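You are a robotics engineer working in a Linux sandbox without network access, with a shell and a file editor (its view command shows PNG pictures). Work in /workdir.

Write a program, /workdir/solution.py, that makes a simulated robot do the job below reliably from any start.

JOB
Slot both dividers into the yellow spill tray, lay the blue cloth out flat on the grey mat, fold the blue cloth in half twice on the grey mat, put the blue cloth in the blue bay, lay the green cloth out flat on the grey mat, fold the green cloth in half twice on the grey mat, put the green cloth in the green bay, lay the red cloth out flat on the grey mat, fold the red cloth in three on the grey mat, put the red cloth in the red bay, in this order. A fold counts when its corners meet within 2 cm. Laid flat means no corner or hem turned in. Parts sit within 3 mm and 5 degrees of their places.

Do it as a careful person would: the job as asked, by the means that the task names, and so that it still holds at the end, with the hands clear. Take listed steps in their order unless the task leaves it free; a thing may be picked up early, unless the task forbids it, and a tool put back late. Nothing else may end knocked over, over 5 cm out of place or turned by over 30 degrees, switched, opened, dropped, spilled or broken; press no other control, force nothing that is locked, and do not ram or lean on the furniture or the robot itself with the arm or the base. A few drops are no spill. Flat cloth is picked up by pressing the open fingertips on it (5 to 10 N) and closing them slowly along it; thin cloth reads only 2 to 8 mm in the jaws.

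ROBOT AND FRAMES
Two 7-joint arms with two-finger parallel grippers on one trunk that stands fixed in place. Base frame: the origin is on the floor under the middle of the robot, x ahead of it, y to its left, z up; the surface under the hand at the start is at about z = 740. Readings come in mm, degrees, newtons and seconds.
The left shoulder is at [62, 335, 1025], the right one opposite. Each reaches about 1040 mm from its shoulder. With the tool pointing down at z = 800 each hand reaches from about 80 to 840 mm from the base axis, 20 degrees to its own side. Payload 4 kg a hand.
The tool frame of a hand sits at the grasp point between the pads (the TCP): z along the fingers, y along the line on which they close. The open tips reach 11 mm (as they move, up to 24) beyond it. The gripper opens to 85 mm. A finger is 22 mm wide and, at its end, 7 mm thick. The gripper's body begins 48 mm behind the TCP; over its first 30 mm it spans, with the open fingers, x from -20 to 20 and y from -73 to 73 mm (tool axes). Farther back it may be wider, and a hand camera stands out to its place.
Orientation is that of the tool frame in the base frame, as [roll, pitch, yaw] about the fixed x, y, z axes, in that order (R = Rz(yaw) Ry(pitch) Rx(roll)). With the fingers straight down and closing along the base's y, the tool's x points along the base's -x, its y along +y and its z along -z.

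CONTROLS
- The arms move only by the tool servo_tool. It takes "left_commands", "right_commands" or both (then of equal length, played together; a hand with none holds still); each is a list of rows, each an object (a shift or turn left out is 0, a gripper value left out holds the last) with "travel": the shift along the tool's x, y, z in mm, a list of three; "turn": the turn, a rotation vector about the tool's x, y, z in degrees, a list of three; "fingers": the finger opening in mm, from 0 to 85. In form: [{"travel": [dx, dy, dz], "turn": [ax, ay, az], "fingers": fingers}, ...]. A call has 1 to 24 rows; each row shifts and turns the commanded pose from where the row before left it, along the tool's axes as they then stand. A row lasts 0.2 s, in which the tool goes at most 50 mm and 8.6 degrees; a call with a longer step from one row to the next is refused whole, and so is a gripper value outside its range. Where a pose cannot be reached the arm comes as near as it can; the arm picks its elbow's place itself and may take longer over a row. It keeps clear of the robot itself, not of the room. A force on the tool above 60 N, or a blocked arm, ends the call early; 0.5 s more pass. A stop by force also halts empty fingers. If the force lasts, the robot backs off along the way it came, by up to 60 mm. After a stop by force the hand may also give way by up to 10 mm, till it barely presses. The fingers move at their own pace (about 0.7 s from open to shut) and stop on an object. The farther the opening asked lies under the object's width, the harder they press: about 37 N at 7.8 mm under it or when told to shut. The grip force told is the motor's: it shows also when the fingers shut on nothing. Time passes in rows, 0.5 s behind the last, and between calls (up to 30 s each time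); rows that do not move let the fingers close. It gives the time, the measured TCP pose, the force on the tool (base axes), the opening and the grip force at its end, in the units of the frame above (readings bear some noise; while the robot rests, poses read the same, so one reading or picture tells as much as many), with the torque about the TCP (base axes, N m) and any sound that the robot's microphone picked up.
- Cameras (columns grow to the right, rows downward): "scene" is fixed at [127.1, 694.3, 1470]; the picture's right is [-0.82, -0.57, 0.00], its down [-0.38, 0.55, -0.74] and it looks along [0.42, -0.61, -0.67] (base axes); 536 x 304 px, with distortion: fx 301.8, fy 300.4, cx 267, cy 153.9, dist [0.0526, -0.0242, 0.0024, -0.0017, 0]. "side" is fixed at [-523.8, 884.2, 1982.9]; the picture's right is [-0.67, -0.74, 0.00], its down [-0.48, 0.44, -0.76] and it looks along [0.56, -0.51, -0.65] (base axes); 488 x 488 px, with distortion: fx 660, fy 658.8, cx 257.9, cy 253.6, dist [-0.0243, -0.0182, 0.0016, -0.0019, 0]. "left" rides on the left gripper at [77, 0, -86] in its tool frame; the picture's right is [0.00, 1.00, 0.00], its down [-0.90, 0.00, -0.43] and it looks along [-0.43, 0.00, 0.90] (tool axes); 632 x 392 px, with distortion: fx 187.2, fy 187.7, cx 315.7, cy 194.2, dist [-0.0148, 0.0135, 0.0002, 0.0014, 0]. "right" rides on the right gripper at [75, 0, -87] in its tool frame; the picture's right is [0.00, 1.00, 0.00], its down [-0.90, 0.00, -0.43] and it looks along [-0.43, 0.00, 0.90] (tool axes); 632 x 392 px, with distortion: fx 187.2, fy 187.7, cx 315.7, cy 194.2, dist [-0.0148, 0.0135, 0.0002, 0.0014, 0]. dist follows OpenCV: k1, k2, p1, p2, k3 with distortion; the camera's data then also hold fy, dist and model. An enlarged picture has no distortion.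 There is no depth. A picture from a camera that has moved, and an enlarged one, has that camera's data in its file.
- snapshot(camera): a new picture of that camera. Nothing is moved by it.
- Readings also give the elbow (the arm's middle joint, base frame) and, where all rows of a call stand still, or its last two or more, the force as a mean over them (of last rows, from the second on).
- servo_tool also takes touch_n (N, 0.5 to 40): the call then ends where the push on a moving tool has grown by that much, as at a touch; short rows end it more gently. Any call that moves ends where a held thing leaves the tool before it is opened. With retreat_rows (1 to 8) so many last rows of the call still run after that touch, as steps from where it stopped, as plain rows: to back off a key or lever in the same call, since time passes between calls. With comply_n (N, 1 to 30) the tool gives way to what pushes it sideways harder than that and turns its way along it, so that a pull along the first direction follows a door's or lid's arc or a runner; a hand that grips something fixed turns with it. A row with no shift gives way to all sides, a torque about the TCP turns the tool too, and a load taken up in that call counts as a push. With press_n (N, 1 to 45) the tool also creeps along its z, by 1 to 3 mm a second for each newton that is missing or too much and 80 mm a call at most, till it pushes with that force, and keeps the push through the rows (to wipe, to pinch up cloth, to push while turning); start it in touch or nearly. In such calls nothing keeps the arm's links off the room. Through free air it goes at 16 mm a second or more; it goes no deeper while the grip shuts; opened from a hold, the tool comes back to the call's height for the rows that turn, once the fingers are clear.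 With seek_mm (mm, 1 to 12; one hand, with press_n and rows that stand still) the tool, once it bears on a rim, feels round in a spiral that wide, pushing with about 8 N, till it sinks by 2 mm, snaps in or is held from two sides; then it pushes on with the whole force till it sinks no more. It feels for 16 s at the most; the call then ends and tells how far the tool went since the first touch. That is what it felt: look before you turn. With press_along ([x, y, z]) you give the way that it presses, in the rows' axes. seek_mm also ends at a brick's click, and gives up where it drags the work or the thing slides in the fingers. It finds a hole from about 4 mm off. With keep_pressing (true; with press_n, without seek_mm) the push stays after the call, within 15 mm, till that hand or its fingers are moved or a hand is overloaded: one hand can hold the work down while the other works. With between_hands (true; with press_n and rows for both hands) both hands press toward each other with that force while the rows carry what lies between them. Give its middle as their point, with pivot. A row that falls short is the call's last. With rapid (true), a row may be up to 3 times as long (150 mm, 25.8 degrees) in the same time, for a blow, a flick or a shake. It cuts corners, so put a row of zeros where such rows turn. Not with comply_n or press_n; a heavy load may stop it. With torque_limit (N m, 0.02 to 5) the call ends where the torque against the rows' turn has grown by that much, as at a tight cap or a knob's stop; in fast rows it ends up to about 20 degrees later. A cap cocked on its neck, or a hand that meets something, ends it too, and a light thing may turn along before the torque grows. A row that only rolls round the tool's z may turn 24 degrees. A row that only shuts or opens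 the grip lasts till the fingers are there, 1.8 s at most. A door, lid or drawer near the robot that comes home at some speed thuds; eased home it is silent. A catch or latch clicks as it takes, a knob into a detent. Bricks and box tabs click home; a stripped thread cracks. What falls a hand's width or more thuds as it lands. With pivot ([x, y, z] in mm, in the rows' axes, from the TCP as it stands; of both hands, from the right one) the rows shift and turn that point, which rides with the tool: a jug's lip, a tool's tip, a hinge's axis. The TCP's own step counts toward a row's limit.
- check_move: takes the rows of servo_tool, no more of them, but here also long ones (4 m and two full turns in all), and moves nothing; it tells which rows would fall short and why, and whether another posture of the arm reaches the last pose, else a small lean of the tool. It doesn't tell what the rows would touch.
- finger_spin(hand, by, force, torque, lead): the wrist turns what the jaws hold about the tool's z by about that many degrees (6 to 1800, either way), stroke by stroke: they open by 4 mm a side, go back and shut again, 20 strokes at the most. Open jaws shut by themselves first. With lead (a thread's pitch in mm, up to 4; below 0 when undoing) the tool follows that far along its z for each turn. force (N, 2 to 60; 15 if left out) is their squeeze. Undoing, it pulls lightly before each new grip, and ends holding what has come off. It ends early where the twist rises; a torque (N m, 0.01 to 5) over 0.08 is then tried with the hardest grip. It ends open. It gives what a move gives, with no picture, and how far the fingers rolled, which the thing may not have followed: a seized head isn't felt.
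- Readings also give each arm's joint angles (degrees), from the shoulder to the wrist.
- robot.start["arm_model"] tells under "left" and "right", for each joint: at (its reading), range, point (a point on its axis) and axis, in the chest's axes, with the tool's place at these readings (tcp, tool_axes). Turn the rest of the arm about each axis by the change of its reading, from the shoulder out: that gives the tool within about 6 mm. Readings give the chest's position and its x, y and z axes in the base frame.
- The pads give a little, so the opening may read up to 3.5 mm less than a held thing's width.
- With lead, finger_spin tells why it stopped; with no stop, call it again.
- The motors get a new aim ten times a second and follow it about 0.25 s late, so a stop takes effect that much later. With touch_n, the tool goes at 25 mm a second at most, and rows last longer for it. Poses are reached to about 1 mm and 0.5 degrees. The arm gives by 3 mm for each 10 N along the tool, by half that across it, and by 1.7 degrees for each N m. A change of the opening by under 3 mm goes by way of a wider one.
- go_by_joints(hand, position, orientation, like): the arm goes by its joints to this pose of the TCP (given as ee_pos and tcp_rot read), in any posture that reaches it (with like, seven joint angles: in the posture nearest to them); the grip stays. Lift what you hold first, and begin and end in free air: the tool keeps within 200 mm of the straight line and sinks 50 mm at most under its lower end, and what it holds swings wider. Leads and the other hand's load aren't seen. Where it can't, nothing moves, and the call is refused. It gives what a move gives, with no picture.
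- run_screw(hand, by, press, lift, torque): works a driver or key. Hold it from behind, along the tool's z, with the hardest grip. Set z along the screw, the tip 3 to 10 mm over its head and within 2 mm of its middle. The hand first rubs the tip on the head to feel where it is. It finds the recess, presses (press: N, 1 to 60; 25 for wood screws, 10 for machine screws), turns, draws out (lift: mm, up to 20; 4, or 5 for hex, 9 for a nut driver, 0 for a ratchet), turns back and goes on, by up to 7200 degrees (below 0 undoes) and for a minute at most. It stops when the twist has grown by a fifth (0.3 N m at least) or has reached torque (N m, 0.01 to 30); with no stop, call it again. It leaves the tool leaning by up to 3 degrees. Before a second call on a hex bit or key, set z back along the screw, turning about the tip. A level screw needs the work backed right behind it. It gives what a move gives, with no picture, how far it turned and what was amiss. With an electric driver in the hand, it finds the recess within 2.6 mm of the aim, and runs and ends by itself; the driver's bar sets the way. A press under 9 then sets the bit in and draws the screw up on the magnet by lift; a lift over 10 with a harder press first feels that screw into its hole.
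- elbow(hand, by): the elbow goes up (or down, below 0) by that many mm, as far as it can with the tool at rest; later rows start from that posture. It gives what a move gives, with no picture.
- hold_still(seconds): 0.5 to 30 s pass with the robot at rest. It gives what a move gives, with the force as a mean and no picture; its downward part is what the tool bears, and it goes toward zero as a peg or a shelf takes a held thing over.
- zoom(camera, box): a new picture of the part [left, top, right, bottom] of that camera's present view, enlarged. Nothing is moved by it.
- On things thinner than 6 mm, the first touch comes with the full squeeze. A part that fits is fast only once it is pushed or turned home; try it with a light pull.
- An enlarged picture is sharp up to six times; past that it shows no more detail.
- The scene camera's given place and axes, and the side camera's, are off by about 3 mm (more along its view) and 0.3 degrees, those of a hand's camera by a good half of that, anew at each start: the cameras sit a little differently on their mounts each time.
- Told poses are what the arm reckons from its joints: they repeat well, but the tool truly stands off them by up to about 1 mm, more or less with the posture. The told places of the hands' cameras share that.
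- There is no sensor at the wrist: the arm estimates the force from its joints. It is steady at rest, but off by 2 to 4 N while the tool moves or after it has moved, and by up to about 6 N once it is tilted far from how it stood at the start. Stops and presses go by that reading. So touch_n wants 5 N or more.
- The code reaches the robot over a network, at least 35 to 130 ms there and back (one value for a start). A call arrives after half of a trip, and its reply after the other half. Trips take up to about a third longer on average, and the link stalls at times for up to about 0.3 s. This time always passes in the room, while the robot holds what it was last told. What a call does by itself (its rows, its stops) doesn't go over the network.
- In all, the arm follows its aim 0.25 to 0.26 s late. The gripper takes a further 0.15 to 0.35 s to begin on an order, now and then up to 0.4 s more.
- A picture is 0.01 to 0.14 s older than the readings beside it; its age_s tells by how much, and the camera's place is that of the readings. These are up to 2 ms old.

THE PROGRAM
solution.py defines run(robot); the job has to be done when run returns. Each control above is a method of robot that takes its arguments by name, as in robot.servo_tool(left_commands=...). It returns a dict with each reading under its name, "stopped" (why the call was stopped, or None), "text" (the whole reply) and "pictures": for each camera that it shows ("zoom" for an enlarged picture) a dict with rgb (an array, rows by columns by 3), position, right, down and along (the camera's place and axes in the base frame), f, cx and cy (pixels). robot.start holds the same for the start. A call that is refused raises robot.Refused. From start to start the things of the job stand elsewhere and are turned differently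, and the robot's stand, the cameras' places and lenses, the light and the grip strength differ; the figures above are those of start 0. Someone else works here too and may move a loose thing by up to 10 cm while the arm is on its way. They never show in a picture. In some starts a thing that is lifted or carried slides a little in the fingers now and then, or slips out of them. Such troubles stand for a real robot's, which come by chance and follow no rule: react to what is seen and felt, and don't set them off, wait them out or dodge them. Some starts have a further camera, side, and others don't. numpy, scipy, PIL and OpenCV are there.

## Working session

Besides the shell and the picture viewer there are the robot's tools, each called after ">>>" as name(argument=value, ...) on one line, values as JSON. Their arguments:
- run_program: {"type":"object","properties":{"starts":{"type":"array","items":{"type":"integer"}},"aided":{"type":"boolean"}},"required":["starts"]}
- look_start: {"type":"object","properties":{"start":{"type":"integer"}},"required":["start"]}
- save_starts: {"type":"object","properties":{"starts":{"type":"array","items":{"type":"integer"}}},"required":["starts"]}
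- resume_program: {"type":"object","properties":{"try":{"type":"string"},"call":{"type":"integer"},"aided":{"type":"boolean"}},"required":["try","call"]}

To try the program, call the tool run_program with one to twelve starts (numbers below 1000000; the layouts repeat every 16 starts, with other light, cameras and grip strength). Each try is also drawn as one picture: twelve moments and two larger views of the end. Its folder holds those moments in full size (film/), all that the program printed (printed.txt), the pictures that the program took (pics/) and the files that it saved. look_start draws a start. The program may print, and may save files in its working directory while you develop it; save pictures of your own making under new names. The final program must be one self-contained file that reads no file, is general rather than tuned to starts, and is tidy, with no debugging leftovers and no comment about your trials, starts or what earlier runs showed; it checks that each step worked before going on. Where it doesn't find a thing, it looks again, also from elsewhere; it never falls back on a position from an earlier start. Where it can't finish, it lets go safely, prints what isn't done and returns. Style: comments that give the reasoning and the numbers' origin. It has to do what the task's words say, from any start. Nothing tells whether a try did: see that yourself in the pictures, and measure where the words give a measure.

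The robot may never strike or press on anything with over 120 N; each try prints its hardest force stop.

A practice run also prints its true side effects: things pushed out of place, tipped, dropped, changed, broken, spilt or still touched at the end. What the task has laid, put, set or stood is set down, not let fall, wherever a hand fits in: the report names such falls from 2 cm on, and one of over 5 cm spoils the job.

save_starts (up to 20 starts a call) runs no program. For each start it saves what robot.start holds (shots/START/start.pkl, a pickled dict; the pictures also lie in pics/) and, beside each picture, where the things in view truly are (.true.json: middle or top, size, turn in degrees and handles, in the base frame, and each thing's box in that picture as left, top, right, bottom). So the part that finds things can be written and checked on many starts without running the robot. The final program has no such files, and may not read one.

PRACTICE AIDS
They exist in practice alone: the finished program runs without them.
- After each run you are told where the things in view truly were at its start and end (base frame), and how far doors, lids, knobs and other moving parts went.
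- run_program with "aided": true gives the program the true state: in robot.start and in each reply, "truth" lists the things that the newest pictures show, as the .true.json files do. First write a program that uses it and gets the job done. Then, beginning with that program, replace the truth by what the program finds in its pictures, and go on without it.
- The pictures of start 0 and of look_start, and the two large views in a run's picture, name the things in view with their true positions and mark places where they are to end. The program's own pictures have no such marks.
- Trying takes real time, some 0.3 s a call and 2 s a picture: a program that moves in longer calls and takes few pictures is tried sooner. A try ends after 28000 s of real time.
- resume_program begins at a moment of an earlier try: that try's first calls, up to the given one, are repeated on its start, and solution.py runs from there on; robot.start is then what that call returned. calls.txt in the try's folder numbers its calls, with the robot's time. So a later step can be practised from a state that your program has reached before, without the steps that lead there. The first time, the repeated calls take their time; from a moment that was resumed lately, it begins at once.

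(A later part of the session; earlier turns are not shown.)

```bash
cd /workdir/runs; for s in 100 101 102 103; do echo == $s; tail -1 059_start$s/log.txt | cut -c1-80; grep -E "DONE" 059_start$s/log.txt; grep -c " OP " 059_start$s/log.txt; ls -l --time-style=full-iso 059_start$s/log.txt 059_start$s/film.png; done; uptime
```

```text
== 100
8281 #1304 t=2675.4   L p=[420.4 450.2 960.7] F=[-0.6  0.4  1.6] gap=39.9 q=[-10
 143 DONE long divider 117.3
 210 DONE short divider 169.4
2628 DONE blue 964.8
3467 DONE green 1175.3
108
-rw-r--r-- 1 agent agent 1177281 1970-01-01 00:00:00.000000000 +0000 059_start100/film.png
-rw-r--r-- 1 agent agent  228503 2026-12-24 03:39:01.349238349 +0000 059_start100/log.txt
== 101
2042 #385 t=776.6   L p=[420.9 350.8 959.2] F=[0.4 2.  1. ] gap=30.0 q=[  8  13 
 117 DONE long divider 93.7
 188 DONE short divider 150.3
 661 DONE blue 311.8
1338 DONE green 545.0
2037 DONE red 773.1
28
-rw-r--r-- 1 agent agent 1133073 1970-01-01 00:00:00.000000000 +0000 059_start101/film.png
-rw-r--r-- 1 agent agent   63683 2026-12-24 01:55:00.968247341 +0000 059_start101/log.txt
== 102
11878 #1790 t=3619.9   L p=[420.2 399.5 960.2] F=[-0.2 -2.1 -0.2] gap=29.7 q=[ 1
 117 DONE long divider 93.3
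 185 DONE short divider 148.5
1739 DONE blue 634.5
7997 DONE green 2410.9
11875 DONE red 3616.5
139
-rw-r--r-- 1 agent agent 1158640 1970-01-01 00:00:00.000000000 +0000 059_start102/film.png
-rw-r--r-- 1 agent agent  319136 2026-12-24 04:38:58.031805570 +0000 059_start102/log.txt
== 103
5502 #861 t=1772.0   L p=[419.9 401.  960.3] F=[-0.9  0.5  1.6] gap=29.9 q=[  8 
 121 DONE long divider 99.7
 223 DONE short divider 176.8
 680 DONE blue 322.2
4525 DONE green 1489.2
5498 DONE red 1768.5
67
-rw-r--r-- 1 agent agent 1065195 1970-01-01 00:00:00.000000000 +0000 059_start103/film.png
-rw-r--r-- 1 agent agent  146704 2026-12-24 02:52:42.228091900 +0000 059_start103/log.txt
 04:43:04 up 21:16,  0 users,  load average: 0.24, 0.08, 0.02
```

```bash
cd /workdir/runs; for s in 100 102; do echo == $s; grep -E " (OP|SEEN|CHECK|HALF|THIRD|DONE|PINCH miss|CLINGS)|!!" 059_start$s/log.txt | sed -E 's/^ *([0-9]+) //' | sed -E 's/^(#[0-9]+ t=[0-9.]+).*!!/\1 !!/' | cut -c1-110 | tr '\n' ';' | sed 's/;OP /\n/g' | cut -c1-260; done
```

```text
== 100
#12 t=33.8 !! left hand out of reach, approached as far as the arm can: row 1
long divider;#17 t=43.9 !! left hand out of reach, approached as far as the arm can: row 1;#25 t=59.7 !! stopped in row 10 (right hand): the held thing left the tool; the commanded pose is now the meas;#46 t=105.0 !! stopped in row 11 (right hand): the force o
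short divider;#72 t=158.4 !! stopped in row 11 (right hand): the force on the tool changed by as much as was asked; the comm;#75 t=161.6 !! right hand out of reach, approached as far as the arm can: row 1;DONE short divider 169.4
begin blue;SEEN 0.36 [165 118 233 259] [ 15  10   0 115] at [ 22 317]
lay232;#89 t=192.0 !! stopped in row 11 (right hand): the force on the tool changed by as much as was asked; the comm;#99 t=213.9 !! right hand out of reach, approached as far as the arm can: row 1;#100 t=214.8 !! right hand out of reach, approached as far as 
foldA;SEEN 0.48 [252 127 259 129] [0 1 6 2] at [ 34 -23];HALF True [260.5 133.3]
foldC;#116 t=251.4 !! right hand out of reach, approached as far as the arm can: row 1;SEEN 0.24 [129 126 132 126] [2 4 3 3] at [36 40];CHECK False [133.3 127.8] fill 0.96 rough 0.20 curl 0.03 [2. 4. 3. 3.]
single;SEEN 0.62 [225 263 220 188] [ 5 25 94  3] at [25 19]
lay167;#151 t=318.5 !! stopped in row 5 (left hand): the force on the tool changed by as much as was asked; the comma;#161 t=335.1 !! left hand out of reach, approached as far as the arm can: row 1;SEEN 0.95 [255 252 256 258] [16  1  8  5] at [ -7 -12]
smooth15
smooth7;SEEN 0.96 [255 251 256 258] [7 1 1 5] at [ -7 -12]
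foldA;SEEN 0.49 [128 258 127 258] [1 6 3 1] at [ 33 -24];HALF True [259.5 130.4]
foldC;#191 t=398.6 !! stopped in row 11 (left hand): the held thing left the tool; the commanded pose is now the mea;SEEN 0.27 [133 147 138 137] [12 14 27  1] at [50 21];CHECK False [143.6 148.3] fill 0.85 rough 0.16 curl 0.16 [12. 14. 27.  1.]
single;SEEN 0.39 [240 116 185 162] [30  4  9  3] at [23 -8]
lay181;SEEN 0.42 [ 95 181 313 188] [26  8  3  2] at [46 54]
lay327;#240 t=499.5 !! stopped in row 7 (right hand): the force on the tool changed by as much as was asked; the comm;SEEN 0.47 [178 353 178 353] [ 15 111 115  20] at [-37  40]
lay203;#252 t=523.3 !! stopped in row 5 (right hand): the force on the tool changed by as much as was asked; the comm;SEEN 0.90 [247 256 248 242] [10  7 21  4] at [ -9 -20]
lay218W;#277 t=569.6 !! left hand out of reach, approached as far as the arm can: row 1;#278 t=570.5 !! left hand out of reach, approached as far as the arm can: row 1;SEEN 0.78 [195 260 241 227] [ 2 19  2  2] at [ -6 -15]
lay202T;#282 t=582.4 !! right hand out of reach, approached as far as the arm can: row 1;#287 t=597.1 !! stopped in row 7 (right hand): the force on the tool changed by as much as was asked; the comm;#297 t=613.6 !! left hand out of reach, approached as far as
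lay227W
lay192;#303 t=632.8 !! right hand out of reach, approached as far as the arm can: row 1;#308 t=643.1 !! stopped in row 5 (right hand): the force on the tool changed by as much as was asked; the comm;#318 t=660.2 !! left hand out of reach, approached as far as 
lay163T
lay155T
lay213T;#322 t=675.3 !! right hand out of reach, approached as far as the arm can: row 1;#327 t=685.6 !! stopped in row 5 (right hand): the force on the tool changed by as much as was asked; the comm;#337 t=705.9 !! left hand out of reach, approached as far as
lay229W;SEEN 0.91 [256 237 253 249] [9 4 2 3] at [ -3 -10]
lay226W
lay223W;SEEN 0.93 [243 249 260 256] [9 3 7 4] at [ 2 -2]
lay229W;#383 t=799.4 !! stopped in row 10 (left hand): the held thing left the tool; the commanded pose is now the mea;SEEN 0.87 [261 265 253 196] [ 0 10  5  8] at [10 14]
lay233W;SEEN 0.93 [240 252 262 255] [9 2 5 5] at [-4 -4]
lay232W;SEEN 0.94 [249 253 250 253] [7 0 1 5] at [2 3]
foldA;SEEN 0.48 [127 264 126 253] [ 2  6 11  1] at [ 34 -27];HALF True [263.3 132.2]
foldC;SEEN 0.24 [128 130 125 132] [2 4 3 9] at [32 40];CHECK True [133.5 128.4] fill 0.96 rough 0.04 curl 0.16 [2. 4. 3. 9.]
stow;SEEN 0.21 [108 121 115 130] [1 1 2 8] at [ -56 -288];CHECK True [127.5 123.6] fill 0.90 rough 0.04 curl 0.12 [1. 1. 2. 8.];DONE blue 964.8
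begin green;SEEN 0.23 [181 140 144  78] [12 24  1  0] at [278 262]
single;PINCH miss;SEEN 0.23 [184 144 158  58] [ 1 28  3  0] at [276 264]
single;PINCH miss;SEEN 0.24 [188 149 162  52] [ 0 31  4  0] at [275 264]
single;SEEN 0.41 [198 255 131 192] [15 31 48  5] at [32 29]
lay139;#500 t=1028.5 !! stopped in row 3 (left hand): the force on the tool changed by as much as was asked; the comm;SEEN 0.86 [261 256 251 205] [ 1 13  7  2] at [-1 18]
lay229W;#512 t=1053.5 !! right hand out of reach, approached as far as the arm can: row 1;SEEN 0.96 [258 257 254 251] [1 4 1 2] at [-3  9]
foldA;#528 t=1083.5 !! right hand out of reach, approached as far as the arm can: row 1;SEEN 0.49 [130 262 123 258] [1 8 3 0] at [ 67 -28];HALF True [261.8 132.3]
foldC;SEEN 0.24 [131 129 130 123] [2 2 8 1] at [72 42];CHECK True [140.6 130.6] fill 0.89 rough 0.05 curl 0.07 [2. 2. 8. 1.]
stow;SEEN 0.22 [104 122 130 134] [ 3  0  2 10] at [ 122 -278];CHECK True [135.2 131.3] fill 0.84 rough 0.04 curl 0.21 [ 3.  0.  2. 10.];DONE green 1175.3
begin red;SEEN 0.22 [246 129 155  73] [ 4 52  4  3] at [235  73]
lay145;#575 t=1187.6 !! left hand out of reach, approached as far as the arm can: row 1;#580 t=1199.7 !! stopped in row 10 (right hand): the force on the tool changed by as much as was asked; the co;SEEN 0.50 [218 155 192 254] [17 10  4  2] at [34 34]
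lay195;#596 t=1232.4 !! stopped in row 4 (right hand): the force on the tool changed by as much as was asked; the com;#606 t=1254.9 !! left hand out of reach, approached as far as the arm can: row 1;SEEN 0.71 [252 265 232 212] [ 5 13  3 30] at [-4 29]
lay232;#609 t=1263.2 !! right hand out of reach, approached as far as the arm can: row 1;#613 t=1269.1 !! stopped in row 5 (left hand): the held thing left the tool; the commanded pose is now the mea;#614 t=1271.6 !! stopped in row 8 (right hand): the held thi
single;#633 t=1314.1 !! stopped in row 9 (left hand): the held thing left the tool; the commanded pose is now the mea;SEEN 0.35 [132 255 128 206] [ 6  7 16 12] at [-50  23]
lay356;#644 t=1337.0 !! stopped in row 6 (right hand): the held thing left the tool; the commanded pose is now the me;#646 t=1342.5 !! stopped in row 15 (left hand): the force on the tool changed by as much as was asked; the com;SEEN 0.39 [176 350 176 350] [12
lay228W
lay208
lay232;#653 t=1359.4 !! the right wrist leant on something, up to 20 N | stopped in row 14 (right hand): the arm was ;#662 t=1379.0 !! stopped in row 16 (right hand): the held thing left the tool; the commanded pose is now the m;#674 t=1400.9 !! left hand out 
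strip;#687 t=1422.8 !! left hand out of reach, approached as far as the arm can: row 1;SEEN 0.33 [153 201 177 149] [24 45  7  4] at [-128   33]
lay135
single
single;#694 t=1435.0 !! stopped in row 9 (left hand): the held thing left the tool; the commanded pose is now the mea;SEEN 0.25 [133 232 133 232] [60 10 63 23] at [-116   63]
lay356;#702 t=1452.5 !! right hand out of reach, approached as far as the arm can: row 1;#707 t=1461.1 !! stopped in row 3 (right hand): the force on the tool changed by as much as was asked; the com;SEEN 0.78 [262 226 298 213] [ 3 12  5  7] at [-15  51]
lay198;#719 t=1488.7 !! stopped in row 10 (right hand): the held thing left the tool; the commanded pose is now the m;#720 t=1490.5 !! stopped in row 4 (left hand): the held thing left the tool; the commanded pose is now the mea;CLINGS left False;CLINGS right 
lay232;#741 t=1525.8 !! stopped in row 13 (left hand): the held thing left the tool; the commanded pose is now the me;SEEN 0.29 [130 267 130 267] [19 19  5 82] at [-39 -86]
lay356;#759 t=1564.1 !! stopped in row 14 (left hand): the held thing left the tool; the commanded pose is now the me;#767 t=1580.3 !! left hand out of reach, approached as far as the arm can: row 1;SEEN 0.39 [286 164 286 164] [58 94  6 18] at [ -53 -113]
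single;#774 t=1596.2 !! stopped in row 7 (left hand): the held thing left the tool; the commanded pose is now the mea;SEEN 0.40 [126 216 266 145] [16 23  2  4] at [ -38 -106]
single;#785 t=1620.4 !! stopped in row 7 (left hand): the held thing left the tool; the commanded pose is now the mea;#791 t=1633.2 !! left hand out of reach, approached as far as the arm can: row 1;SEEN 0.47 [313 216 236 204] [131  20  14   9] at [-30 -91]
single;#794 t=1636.8 !! left hand out of reach, approached as far as the arm can: row 1;#798 t=1643.7 !! stopped in row 8 (left hand): the held thing left the tool; the commanded pose is now the mea;#804 t=1656.4 !! left hand out of reach, approached as far as
single;#811 t=1669.6 !! stopped in row 7 (left hand): the held thing left the tool; the commanded pose is now the mea;SEEN 0.46 [309 208 217 167] [97 10  7  2] at [-79 -39]
lay165
lay356
lay174;#822 t=1695.0 !! stopped in row 9 (right hand): the held thing left the tool; the commanded pose is now the me;#824 t=1700.8 !! stopped in row 8 (left hand): the force on the tool changed by as much as was asked; the comm;SEEN 0.46 [172 358 172 358] [11
lay174T;#839 t=1730.2 !! stopped in row 12 (right hand): the held thing left the tool; the commanded pose is now the m;SEEN 0.39 [123 331 221 164] [22  7 22 30] at [-36  89]
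lay180;#856 t=1762.0 !! stopped in row 11 (right hand): the held thing left the tool; the commanded pose is now the m;#868 t=1784.0 !! left hand out of reach, approached as far as the arm can: row 1;SEEN 0.47 [384  55 278 227] [ 5 59 11  6] at [-37  91]
lay174
lay356;#875 t=1801.5 !! stopped in row 4 (right hand): the held thing left the tool; the commanded pose is now the me;#877 t=1805.8 !! stopped in row 5 (left hand): the force on the tool changed by as much as was asked; the comm;SEEN 0.39 [342  13 154 339] [71
lay214;#888 t=1825.8 !! stopped in row 5 (right hand): the held thing left the tool; the commanded pose is now the me;#889 t=1827.5 !! stopped in row 6 (left hand): the held thing left the tool; the commanded pose is now the mea;#901 t=1849.0 !! right hand out
lay356;#908 t=1864.2 !! stopped in row 4 (right hand): the held thing left the tool; the commanded pose is now the me;#910 t=1867.7 !! stopped in row 3 (left hand): the held thing left the tool; the commanded pose is now the mea;SEEN 0.20 [156  93 110 184] [ 2
single;#921 t=1886.1 !! stopped in row 9 (left hand): the held thing left the tool; the commanded pose is now the mea;SEEN 0.25 [200 155 120 170] [ 4  5  4 61] at [-82  29]
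single;#932 t=1905.9 !! stopped in row 12 (left hand): the held thing left the tool; the commanded pose is now the me;SEEN 0.25 [ 63 268 152 217] [10  7 34  6] at [-88  63]
lay356;#940 t=1921.8 !! right hand out of reach, approached as far as the arm can: row 1;#944 t=1927.9 !! stopped in row 5 (right hand): the held thing left the tool; the commanded pose is now the me;#946 t=1934.0 !! stopped in row 19 (left hand): the force on
lay190
lay232
single;#954 t=1950.2 !! left hand out of reach, approached as far as the arm can: row 1;#958 t=1956.6 !! stopped in row 7 (left hand): the held thing left the tool; the commanded pose is now the mea;CLINGS left True;CLINGS right False
strip;SEEN 0.40 [227 373 112 202] [24 78 12 37] at [-113  102]
lay356;#981 t=2003.8 !! stopped in row 3 (right hand): the held thing left the tool; the commanded pose is now the me;#983 t=2008.3 !! stopped in row 6 (left hand): the force on the tool changed by as much as was asked; the comm;SEEN 0.27 [134 303 134 303] [ 3
lay356;#994 t=2028.5 !! stopped in row 5 (right hand): the held thing left the tool; the commanded pose is now the me;SEEN 0.50 [ 58 323 313 479] [ 17  18   5 217] at [-53 118]
lay220
lay235W
lay179;#1007 t=2058.3 !! stopped in row 12 (right hand): the held thing left the tool; the commanded pose is now the ;#1019 t=2081.3 !! left hand out of reach, approached as far as the arm can: row 1;SEEN 0.48 [245 273 245 273] [  7 175  23   7] at [-36 103]
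lay231T
lay170T;#1022 t=2091.0 !! right hand out of reach, approached as far as the arm can: row 21 (row 21: the arm would mee;#1025 t=2103.1 !! right hand out of reach, approached as far as the arm can: row 16 (row 16: the arm would mee;#1028 t=2113.9 !! right hand o
lay227
single;#1036 t=2127.2 !! stopped in row 5 (left hand): the held thing left the tool; the commanded pose is now the me;SEEN 0.49 [242 282 242 282] [  6 167  28  11] at [-44  93]
lay230T
lay168T;#1044 t=2145.6 !! the right wrist leant on something, up to 16 N | stopped in row 14 (right hand): the arm was;#1045 t=2146.3 !! the left upper arm leant on something, up to 4 N;#1053 t=2166.9 !! stopped in row 3 (right hand): the held thing left the t
lay220W
lay207;#1070 t=2203.1 !! stopped in row 14 (right hand): the held thing left the tool; the commanded pose is now the ;#1082 t=2226.1 !! left hand out of reach, approached as far as the arm can: row 1;SEEN 0.49 [240 283 240 283] [  5 171   7  14] at [-33 114]
lay227T;#1089 t=2240.2 !! stopped in row 7 (right hand): the held thing left the tool; the commanded pose is now the m;#1090 t=2241.5 !! stopped in row 4 (left hand): the held thing left the tool; the commanded pose is now the me;CLINGS left True;CLINGS right 
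strip;SEEN 0.41 [132 216 207 246] [18  2 45 24] at [-124   92]
lay356;#1119 t=2296.6 !! stopped in row 6 (right hand): the held thing left the tool; the commanded pose is now the m;SEEN 0.38 [173 350 173 350] [123   5  12 107] at [-43 119]
lay189;#1132 t=2323.2 !! stopped in row 4 (left hand): the held thing left the tool; the commanded pose is now the me;#1133 t=2324.6 !! stopped in row 5 (right hand): the held thing left the tool; the commanded pose is now the m;SEEN 0.43 [108 294 225 173] [33
lay356;#1150 t=2356.5 !! stopped in row 5 (right hand): the held thing left the tool; the commanded pose is now the m;SEEN 0.44 [235 279 235 279] [  2 170  27  14] at [-39 119]
lay200T
lay155T;#1163 t=2389.1 !! stopped in row 12 (left hand): the held thing left the tool; the commanded pose is now the m;#1175 t=2411.9 !! left hand out of reach, approached as far as the arm can: row 1;CLINGS left True;CLINGS right False
strip;#1188 t=2433.1 !! left hand out of reach, approached as far as the arm can: row 1;SEEN 0.37 [173 229 163 279] [88  6  4 31] at [-106   28]
lay356
lay232;#1195 t=2449.2 !! stopped in row 14 (left hand): the held thing left the tool; the commanded pose is now the m;SEEN 0.40 [247 231 315  72] [ 1 78 18 23] at [-42 -98]
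single;#1212 t=2486.8 !! stopped in row 7 (left hand): the held thing left the tool; the commanded pose is now the me;SEEN 0.44 [141 191 328 169] [21  2  9 32] at [-76 -71]
single;#1225 t=2512.9 !! stopped in row 8 (left hand): the held thing left the tool; the commanded pose is now the me;SEEN 0.45 [185 404 260 181] [  2  19 188   9] at [-94 -39]
single;#1236 t=2538.2 !! stopped in row 8 (left hand): the held thing left the tool; the commanded pose is now the me;CLINGS left False;CLINGS right False;SEEN 0.34 [144 228 118 208] [10 18 11 18] at [-73 -14]
< truncated lines 107-125 >
...=430.8 !! stopped in row 8 (right hand): the force on the tool changed by as much as was asked; the comm;SEEN 0.66 [151 251 251 209] [ 3  6  9 34] at [-9 23]
lay206;#231 t=475.7 !! stopped in row 3 (right hand): the force on the tool changed by as much as was asked; the comm;SEEN 0.92 [254 254 244 252] [7 4 2 4] at [-2 24]
lay221W;#243 t=495.6 !! right hand out of reach, approached as far as the arm can: row 1;SEEN 0.93 [256 254 250 244] [8 1 3 5] at [-6 -7]
lay224W;SEEN 0.94 [249 256 246 256] [3 3 3 2] at [-6  1]
foldA;SEEN 0.47 [127 258 120 257] [0 3 1 2] at [-18 -12];HALF True [261.  129.5]
foldC;SEEN 0.23 [123 126 127 127] [0 1 1 3] at [-15  56];CHECK True [134.7 128.4] fill 0.92 rough 0.03 curl 0.03 [0. 1. 1. 3.]
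stow;SEEN 0.21 [106 114 131 130] [2 1 5 5] at [ -55 -280];CHECK True [127.5 131.2] fill 0.85 rough 0.05 curl 0.03 [2. 1. 5. 5.];DONE blue 634.5
begin green;SEEN 0.23 [188 150 147  52] [ 0 32  2  1] at [311 336]
lay232
single;SEEN 0.46 [262  81 224 192] [10  3  5 16] at [-12  27]
lay232;#334 t=675.4 !! stopped in row 9 (left hand): the force on the tool changed by as much as was asked; the comma;SEEN 0.89 [268 252 227 257] [15 10 26  6] at [  3 -18]
lay221W;#359 t=726.3 !! left hand out of reach, approached as far as the arm can: row 1;#360 t=727.2 !! left hand out of reach, approached as far as the arm can: row 1;SEEN 0.96 [257 255 254 255] [ 3  2 11  0] at [  4 -11]
smooth11;#363 t=733.7 !! left hand out of reach, approached as far as the arm can: row 1;SEEN 0.96 [257 256 255 255] [ 4  2 10  1] at [  5 -11]
lay226W;SEEN 0.98 [256 257 258 258] [8 2 1 3] at [-2 -2]
smooth7;SEEN 0.98 [256 257 257 258] [2 2 0 3] at [-2 -2]
foldA;SEEN 0.49 [258 127 260 128] [0 1 4 3] at [43 -9];HALF True [263.3 130.7]
foldC;SEEN 0.25 [129 130 128 128] [1 2 3 2] at [43 60];CHECK False [131.2 132.4] fill 0.96 rough 0.04 curl 0.04 [1. 2. 3. 2.]
single;SEEN 0.66 [300 272 210 140] [ 1 61  3  7] at [11 44]
lay171
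lay178;#439 t=896.2 !! stopped in row 4 (left hand): the force on the tool changed by as much as was asked; the comma;#449 t=913.9 !! left hand out of reach, approached as far as the arm can: row 1;SEEN 0.93 [249 255 255 255] [ 7  2 35  9] at [-8  3]
smooth7
smooth35;#458 t=937.4 !! left hand out of reach, approached as far as the arm can: row 1
smooth8;SEEN 0.93 [249 259 257 253] [ 1  2 38  3] at [-7  2]
lay217W;#471 t=964.2 !! left hand out of reach, approached as far as the arm can: row 1;SEEN 0.94 [254 255 253 259] [ 4 35  5  2] at [ 7 -5]
smooth34;SEEN 0.97 [258 257 254 257] [3 7 6 2] at [ 4 -9]
foldA;SEEN 0.49 [257 129 260 127] [1 1 5 2] at [ 43 -10];HALF True [260. 131.]
foldC;SEEN 0.23 [126 132 136 112] [ 1  1 14  0] at [46 64];CHECK False [148.9 134.3] fill 0.79 rough 0.18 curl 0.18 [ 1.  1. 14.  0.]
single;SEEN 0.36 [124 256  65 263] [12 12  0  0] at [ 0 -6]
lay225;#540 t=1112.5 !! stopped in row 3 (right hand): the force on the tool changed by as much as was asked; the com;SEEN 0.47 [258 127 260 120] [3 9 0 3] at [64  4]
lay221W;SEEN 0.95 [257 245 257 258] [3 4 6 3] at [ 11 -14]
lay227W;#580 t=1193.9 !! left hand out of reach, approached as far as the arm can: row 1;SEEN 0.96 [254 255 256 255] [7 3 5 1] at [-11  -6]
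smooth7;SEEN 0.96 [254 255 256 255] [4 3 5 1] at [-11  -7]
foldA;#590 t=1211.3 !! left hand out of reach, approached as far as the arm can: row 1;SEEN 0.48 [254 122 259 131] [1 2 6 3] at [44 -9];HALF True [260.  131.5]
foldC;SEEN 0.22 [132 106 130 124] [4 2 4 3] at [42 66];CHECK False [134.1 125.5] fill 0.89 rough 0.25 curl 0.27 [4. 2. 4. 3.]
single;SEEN 0.37 [142 196 104 250] [35  6  4  1] at [ 29 -10]
lay327;#637 t=1312.3 !! stopped in row 4 (right hand): the force on the tool changed by as much as was asked; the com;SEEN 0.57 [110 232 221 262] [ 1 20  6 13] at [-9 18]
lay167;#649 t=1338.2 !! stopped in row 5 (left hand): the force on the tool changed by as much as was asked; the comm;SEEN 0.74 [230 216 250 211] [11  2  8 11] at [ 5 37]
lay207;#665 t=1371.3 !! stopped in row 5 (left hand): the force on the tool changed by as much as was asked; the comm;#675 t=1390.7 !! left hand out of reach, approached as far as the arm can: row 1;#676 t=1391.7 !! left hand out of reach, approached as far as
lay221W;#694 t=1425.3 !! left hand out of reach, approached as far as the arm can: row 1;SEEN 0.91 [260 241 242 259] [ 7 10  8 23] at [ 3 -1]
lay229W;SEEN 0.93 [252 237 255 261] [16  1  4  0] at [-10  -6]
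lay226W;SEEN 0.94 [247 253 255 259] [ 1  8  1 18] at [0 1]
smooth8;#727 t=1489.9 !! left hand out of reach, approached as far as the arm can: row 1
smooth17;#734 t=1504.0 !! left hand out of reach, approached as far as the arm can: row 1;SEEN 0.96 [258 249 254 255] [11  0  6  1] at [-2  1]
lay224W;SEEN 0.93 [252 241 260 252] [2 3 3 8] at [6 4]
smooth8;SEEN 0.94 [252 252 243 260] [3 2 3 3] at [6 4]
lay229W;#777 t=1582.5 !! left hand out of reach, approached as far as the arm can: row 1;SEEN 0.94 [242 257 249 256] [3 2 1 4] at [-4 -5]
lay225W;#793 t=1611.7 !! left hand out of reach, approached as far as the arm can: row 1;SEEN 0.95 [244 252 258 261] [3 4 9 2] at [-1  5]
lay230W;#809 t=1640.6 !! left hand out of reach, approached as far as the arm can: row 1;SEEN 0.95 [254 247 258 250] [5 2 5 1] at [-3 -3]
foldA;#812 t=1646.1 !! left hand out of reach, approached as far as the arm can: row 1;SEEN 0.48 [257 122 261 129] [1 1 1 7] at [42 -9];HALF True [265.2 131.5]
foldC;SEEN 0.25 [129 131 126 133] [ 3  3  1 10] at [44 63];CHECK True [136.5 129.2] fill 0.94 rough 0.04 curl 0.09 [ 3.  3.  1. 10.]
stow;SEEN 0.23 [112 122 125 137] [ 2  2  4 13] at [ 117 -287];CHECK False [137.1 125.7] fill 0.89 rough 0.08 curl 0.15 [ 2.  2.  4. 13.];SEEN 0.22 [111 123 123 135] [ 5  1  3 11] at [ 117 -287]
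fetch
single;SEEN 0.45 [122 259 130 241] [25  5  2 15] at [-21 120]
lay220;#868 t=1769.9 !! right hand out of reach, approached as far as the arm can: row 1;#873 t=1780.0 !! stopped in row 4 (right hand): the force on the tool changed by as much as was asked; the com;SEEN 0.46 [255 125 259 120] [ 6  3 11  4] at [-67  -5]
lay327;#885 t=1806.3 !! right hand out of reach, approached as far as the arm can: row 1;#890 t=1814.8 !! stopped in row 3 (right hand): the force on the tool changed by as much as was asked; the com;SEEN 0.61 [219 276  82 260] [13  1  4  2] at [ 5 64]
lay222;#902 t=1839.8 !! stopped in row 3 (right hand): the force on the tool changed by as much as was asked; the com;SEEN 0.95 [255 253 257 253] [10  4 12  3] at [ 14 -13]
smooth9
smooth11;#919 t=1872.9 !! left hand out of reach, approached as far as the arm can: row 1;SEEN 0.94 [249 256 258 251] [ 7  2 15  3] at [-16   9]
lay218W;#927 t=1888.6 !! right hand out of reach, approached as far as the arm can: row 1;SEEN 0.95 [252 253 253 258] [14  2  4  3] at [-12   4]
smooth13;SEEN 0.95 [252 253 252 257] [5 1 4 3] at [-12   4]
foldA;SEEN 0.48 [129 263 121 257] [3 0 8 2] at [45 -9];HALF True [263.2 127.9]
foldC;#962 t=1957.2 !! right hand out of reach, approached as far as the arm can: row 1;SEEN 0.24 [125 130 129 132] [5 2 4 9] at [43 57];CHECK False [133.1 131.8] fill 0.94 rough 0.21 curl 0.05 [5. 2. 4. 9.]
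single;SEEN 0.46 [265  85 416 265] [  0  22  15 179] at [-31  46]
lay232;#993 t=2020.2 !! left hand out of reach, approached as far as the arm can: row 1;#998 t=2033.7 !! stopped in row 18 (left hand): the force on the tool changed by as much as was asked; the com;#1003 t=2042.3 !! right hand out of reach, approached as far 
lay223W;#1023 t=2077.7 !! left hand out of reach, approached as far as the arm can: row 1;#1024 t=2078.5 !! left hand out of reach, approached as far as the arm can: row 1;SEEN 0.93 [255 251 250 253] [ 2 15  0  5] at [-10   0]
smooth14;SEEN 0.94 [255 252 250 253] [2 4 0 5] at [-10  -1]
foldA;SEEN 0.48 [128 258 127 254] [1 5 4 2] at [ 44 -10];HALF True [261.5 129.5]
foldC;SEEN 0.24 [126 119 142 132] [ 1  0  3 19] at [49 68];CHECK False [139.2 132.2] fill 0.90 rough 0.06 curl 0.07 [ 1.  0.  3. 19.]
single;SEEN 0.60 [313 296 164 135] [ 3 81  1  4] at [-2 40]
lay190;#1081 t=2192.0 !! stopped in row 5 (right hand): the force on the tool changed by as much as was asked; the co;SEEN 0.75 [260 268 159 248] [ 2 29  1  9] at [ 26 -25]
lay214;#1097 t=2218.3 !! stopped in row 3 (right hand): the force on the tool changed by as much as was asked; the co;SEEN 0.90 [240 249 251 255] [ 6 18 10  8] at [ 3 11]
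lay225W;#1122 t=2264.4 !! left hand out of reach, approached as far as the arm can: row 1;SEEN 0.90 [254 254 233 253] [11  4  3  0] at [-7  6]
lay226W;#1138 t=2293.2 !! left hand out of reach, approached as far as the arm can: row 1;SEEN 0.95 [254 256 254 256] [10  4  8  2] at [-3 -3]
smooth9
smooth8;#1146 t=2310.1 !! left hand out of reach, approached as far as the arm can: row 1;SEEN 0.96 [254 256 254 256] [9 3 8 2] at [-2 -3]
foldA;SEEN 0.47 [255 127 259 120] [1 1 9 1] at [45 -9];HALF True [261.2 132.6]
foldC;SEEN 0.24 [130 122 129 128] [7 2 5 5] at [46 59];CHECK True [130.7 128.4] fill 0.96 rough 0.04 curl 0.03 [7. 2. 5. 5.]
stow;SEEN 0.22 [124 118 111 137] [8 3 1 8] at [ 116 -283];CHECK True [133.8 125.9] fill 0.88 rough 0.04 curl 0.04 [8. 3. 1. 8.];DONE green 2410.9
begin red;SEEN 0.24 [262 128 192  92] [25 59  3 11] at [241  44]
lay232;#1202 t=2422.4 !! left hand out of reach, approached as far as the arm can: row 1;SEEN 0.49 [195 347 216 108] [26  3  4  7] at [44 45]
lay187;#1223 t=2473.5 !! stopped in row 6 (right hand): the force on the tool changed by as much as was asked; the co;SEEN 0.65 [229 210 227 292] [10 19  1  3] at [-1 40]
lay245;#1239 t=2505.3 !! stopped in row 4 (right hand): the force on the tool changed by as much as was asked; the co;SEEN 0.96 [249 299 254 293] [8 2 0 4] at [-1  7]
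smooth8;SEEN 0.95 [248 299 253 291] [6 2 0 2] at [-2  7]
foldA;#1267 t=2567.0 !! right hand out of reach, approached as far as the arm can: row 1;SEEN 0.65 [259 198 256 196] [1 2 4 4] at [ 2 19];THIRD True [261.5 200.5] [97 99]
foldC;SEEN 0.38 [226 153 280  96] [ 3 14  4 13] at [   1 -109];CHECK False [273.5 144.9] fill 0.75 rough 0.14 curl 0.16 [ 3. 14.  4. 13.];SEEN 0.39 [227 155 282  99] [ 4 15  2 13] at [   2 -108]
single;SEEN 0.30 [126 265 101 205] [11 35  6  2] at [31  6]
lay232;#1306 t=2642.9 !! stopped in row 7 (right hand): the force on the tool changed by as much as was asked; the co;SEEN 0.29 [ 83 257 100 231] [1 3 4 3] at [79 21]
lay356;#1322 t=2674.2 !! stopped in row 5 (right hand): the force on the tool changed by as much as was asked; the co;SEEN 0.26 [277  87 238  85] [ 5 11 35  3] at [-68  50]
lay234;#1334 t=2700.5 !! stopped in row 11 (right hand): the force on the tool changed by as much as was asked; the c;SEEN 0.33 [289 197 290  58] [  1 111   0   2] at [79 -4]
lay232;#1350 t=2732.7 !! stopped in row 5 (left hand): the force on the tool changed by as much as was asked; the com;SEEN 0.62 [259 209 252 176] [15  9  1  4] at [ 5 30]
lay225;#1366 t=2767.8 !! stopped in row 4 (left hand): the force on the tool changed by as much as was asked; the com;SEEN 0.96 [301 253 290 258] [ 9  3  1 14] at [-40  25]
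lay222W;#1378 t=2789.4 !! left hand out of reach, approached as far as the arm can: row 1;SEEN 0.96 [255 297 255 295] [ 1  5  4 15] at [11 11]
smooth14;SEEN 0.96 [256 296 255 295] [ 1  5  3 14] at [11 10]
lay226W
lay266W;SEEN 0.94 [255 299 253 284] [ 4  4 16  1] at [17 -8]
smooth15;SEEN 0.95 [255 298 252 286] [ 4  5 10  2] at [18 -8]
lay225W
lay267W;SEEN 0.97 [295 256 297 257] [9 1 9 2] at [-1  1]
smooth8
smooth9;#1444 t=2912.7 !! left hand out of reach, approached as far as the arm can: row 1;SEEN 0.97 [295 256 299 256] [4 2 4 2] at [-3  3]
foldA;SEEN 0.65 [259 198 255 197] [1 0 4 2] at [-3 18];THIRD True [260.5 201.1] [97 98]
foldC;#1480 t=2983.2 !! left hand out of reach, approached as far as the arm can: row 1;SEEN 0.33 [247 128 269  76] [ 0  1 10  3] at [  1 -58];CHECK False [269.6 127.7] fill 0.76 rough 0.06 curl 0.06 [ 0.  1. 10.  3.]
lay206W;SEEN 0.34 [249 127 270  78] [0 2 8 3] at [  0 -58]
lay235;#1489 t=3000.1 !! stopped in row 3 (left hand): the force on the tool changed by as much as was asked; the com;SEEN 0.35 [261 102 265 106] [6 7 1 8] at [80 18]
lay230;#1505 t=3037.6 !! stopped in row 14 (right hand): the force on the tool changed by as much as was asked; the c;SEEN 0.26 [106 230  93 338] [14 41  1 26] at [112  19]
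lay356;#1521 t=3068.0 !! stopped in row 6 (right hand): the force on the tool changed by as much as was asked; the co;SEEN 0.24 [344 102 193 136] [29 11 40  8] at [-66  27]
lay246;#1533 t=3093.8 !! stopped in row 6 (right hand): the force on the tool changed by as much as was asked; the co;SEEN 0.29 [262  55 352 138] [ 3 14 10 57] at [109  -2]
lay356;#1549 t=3128.2 !! stopped in row 7 (right hand): the force on the tool changed by as much as was asked; the co;SEEN 0.45 [ 97 266 213 338] [ 2 32 39 15] at [-47  30]
lay195;#1561 t=3153.7 !! stopped in row 7 (right hand): the force on the tool changed by as much as was asked; the co;CLINGS left False;CLINGS right True
strip;SEEN 0.24 [226 127 226 127] [27 35 44 43] at [ -9 -14]
lay232;#1585 t=3199.8 !! left hand out of reach, approached as far as the arm can: row 1;#1590 t=3209.9 !! stopped in row 6 (left hand): the force on the tool changed by as much as was asked; the com;SEEN 0.33 [135 209 175 239] [13  8 79 23] at [45 -9]
lay180;#1606 t=3241.4 !! stopped in row 4 (left hand): the force on the tool changed by as much as was asked; the com;SEEN 0.90 [252 265 257 291] [ 5 15  1 12] at [-13 -32]
lay231W;#1618 t=3267.2 !! left hand out of reach, approached as far as the arm can: row 1;PINCH miss;SEEN 0.91 [253 274 252 293] [ 5  9  9 10] at [-10 -39]
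lay261W;SEEN 0.94 [285 246 298 258] [ 3 10  1 10] at [-2 -8]
lay268W;#1644 t=3319.2 !! left hand out of reach, approached as far as the arm can: row 1;SEEN 0.95 [253 284 257 297] [4 9 3 6] at [  9 -11]
lay223W
lay222W
lay266W;SEEN 0.95 [256 298 253 286] [8 6 5 4] at [-11   0]
smooth7;SEEN 0.95 [256 297 252 286] [2 5 5 3] at [-11   0]
foldA;SEEN 0.64 [188 266 198 255] [ 4  5 12  4] at [-3 16];THIRD False [269.4 200. ] [85 82];SEEN 0.64 [188 267 198 255] [ 4  5 13  4] at [-3 16]
lay220;#1699 t=3420.4 !! stopped in row 4 (right hand): the force on the tool changed by as much as was asked; the co;SEEN 0.93 [273 256 290 256] [3 0 3 6] at [-26 -20]
lay227W
lay243W;#1711 t=3445.2 !! left hand out of reach, approached as far as the arm can: row 1;SEEN 0.93 [247 274 261 296] [6 4 5 8] at [ -1 -15]
lay234W;#1741 t=3513.0 !! left hand out of reach, approached as far as the arm can: row 1;SEEN 0.95 [257 287 253 289] [2 2 1 3] at [6 3]
foldA;SEEN 0.64 [196 256 190 258] [4 1 1 2] at [-1 20];THIRD True [264.1 201. ] [97 92]
foldC;SEEN 0.32 [ 96 257  93 265] [5 3 0 2] at [ -2 -29];CHECK True [263.5  99.5] fill 0.95 rough 0.05 curl 0.06 [5. 3. 0. 2.]
stow;#1785 t=3614.4 !! right hand out of reach, approached as far as the arm can: row 1;SEEN 0.28 [250  87 256  81] [3 0 1 6] at [  33 -438];CHECK True [256.5  97.8] fill 0.87 rough 0.04 curl 0.06 [3. 0. 1. 6.];DONE red 3616.5;
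```

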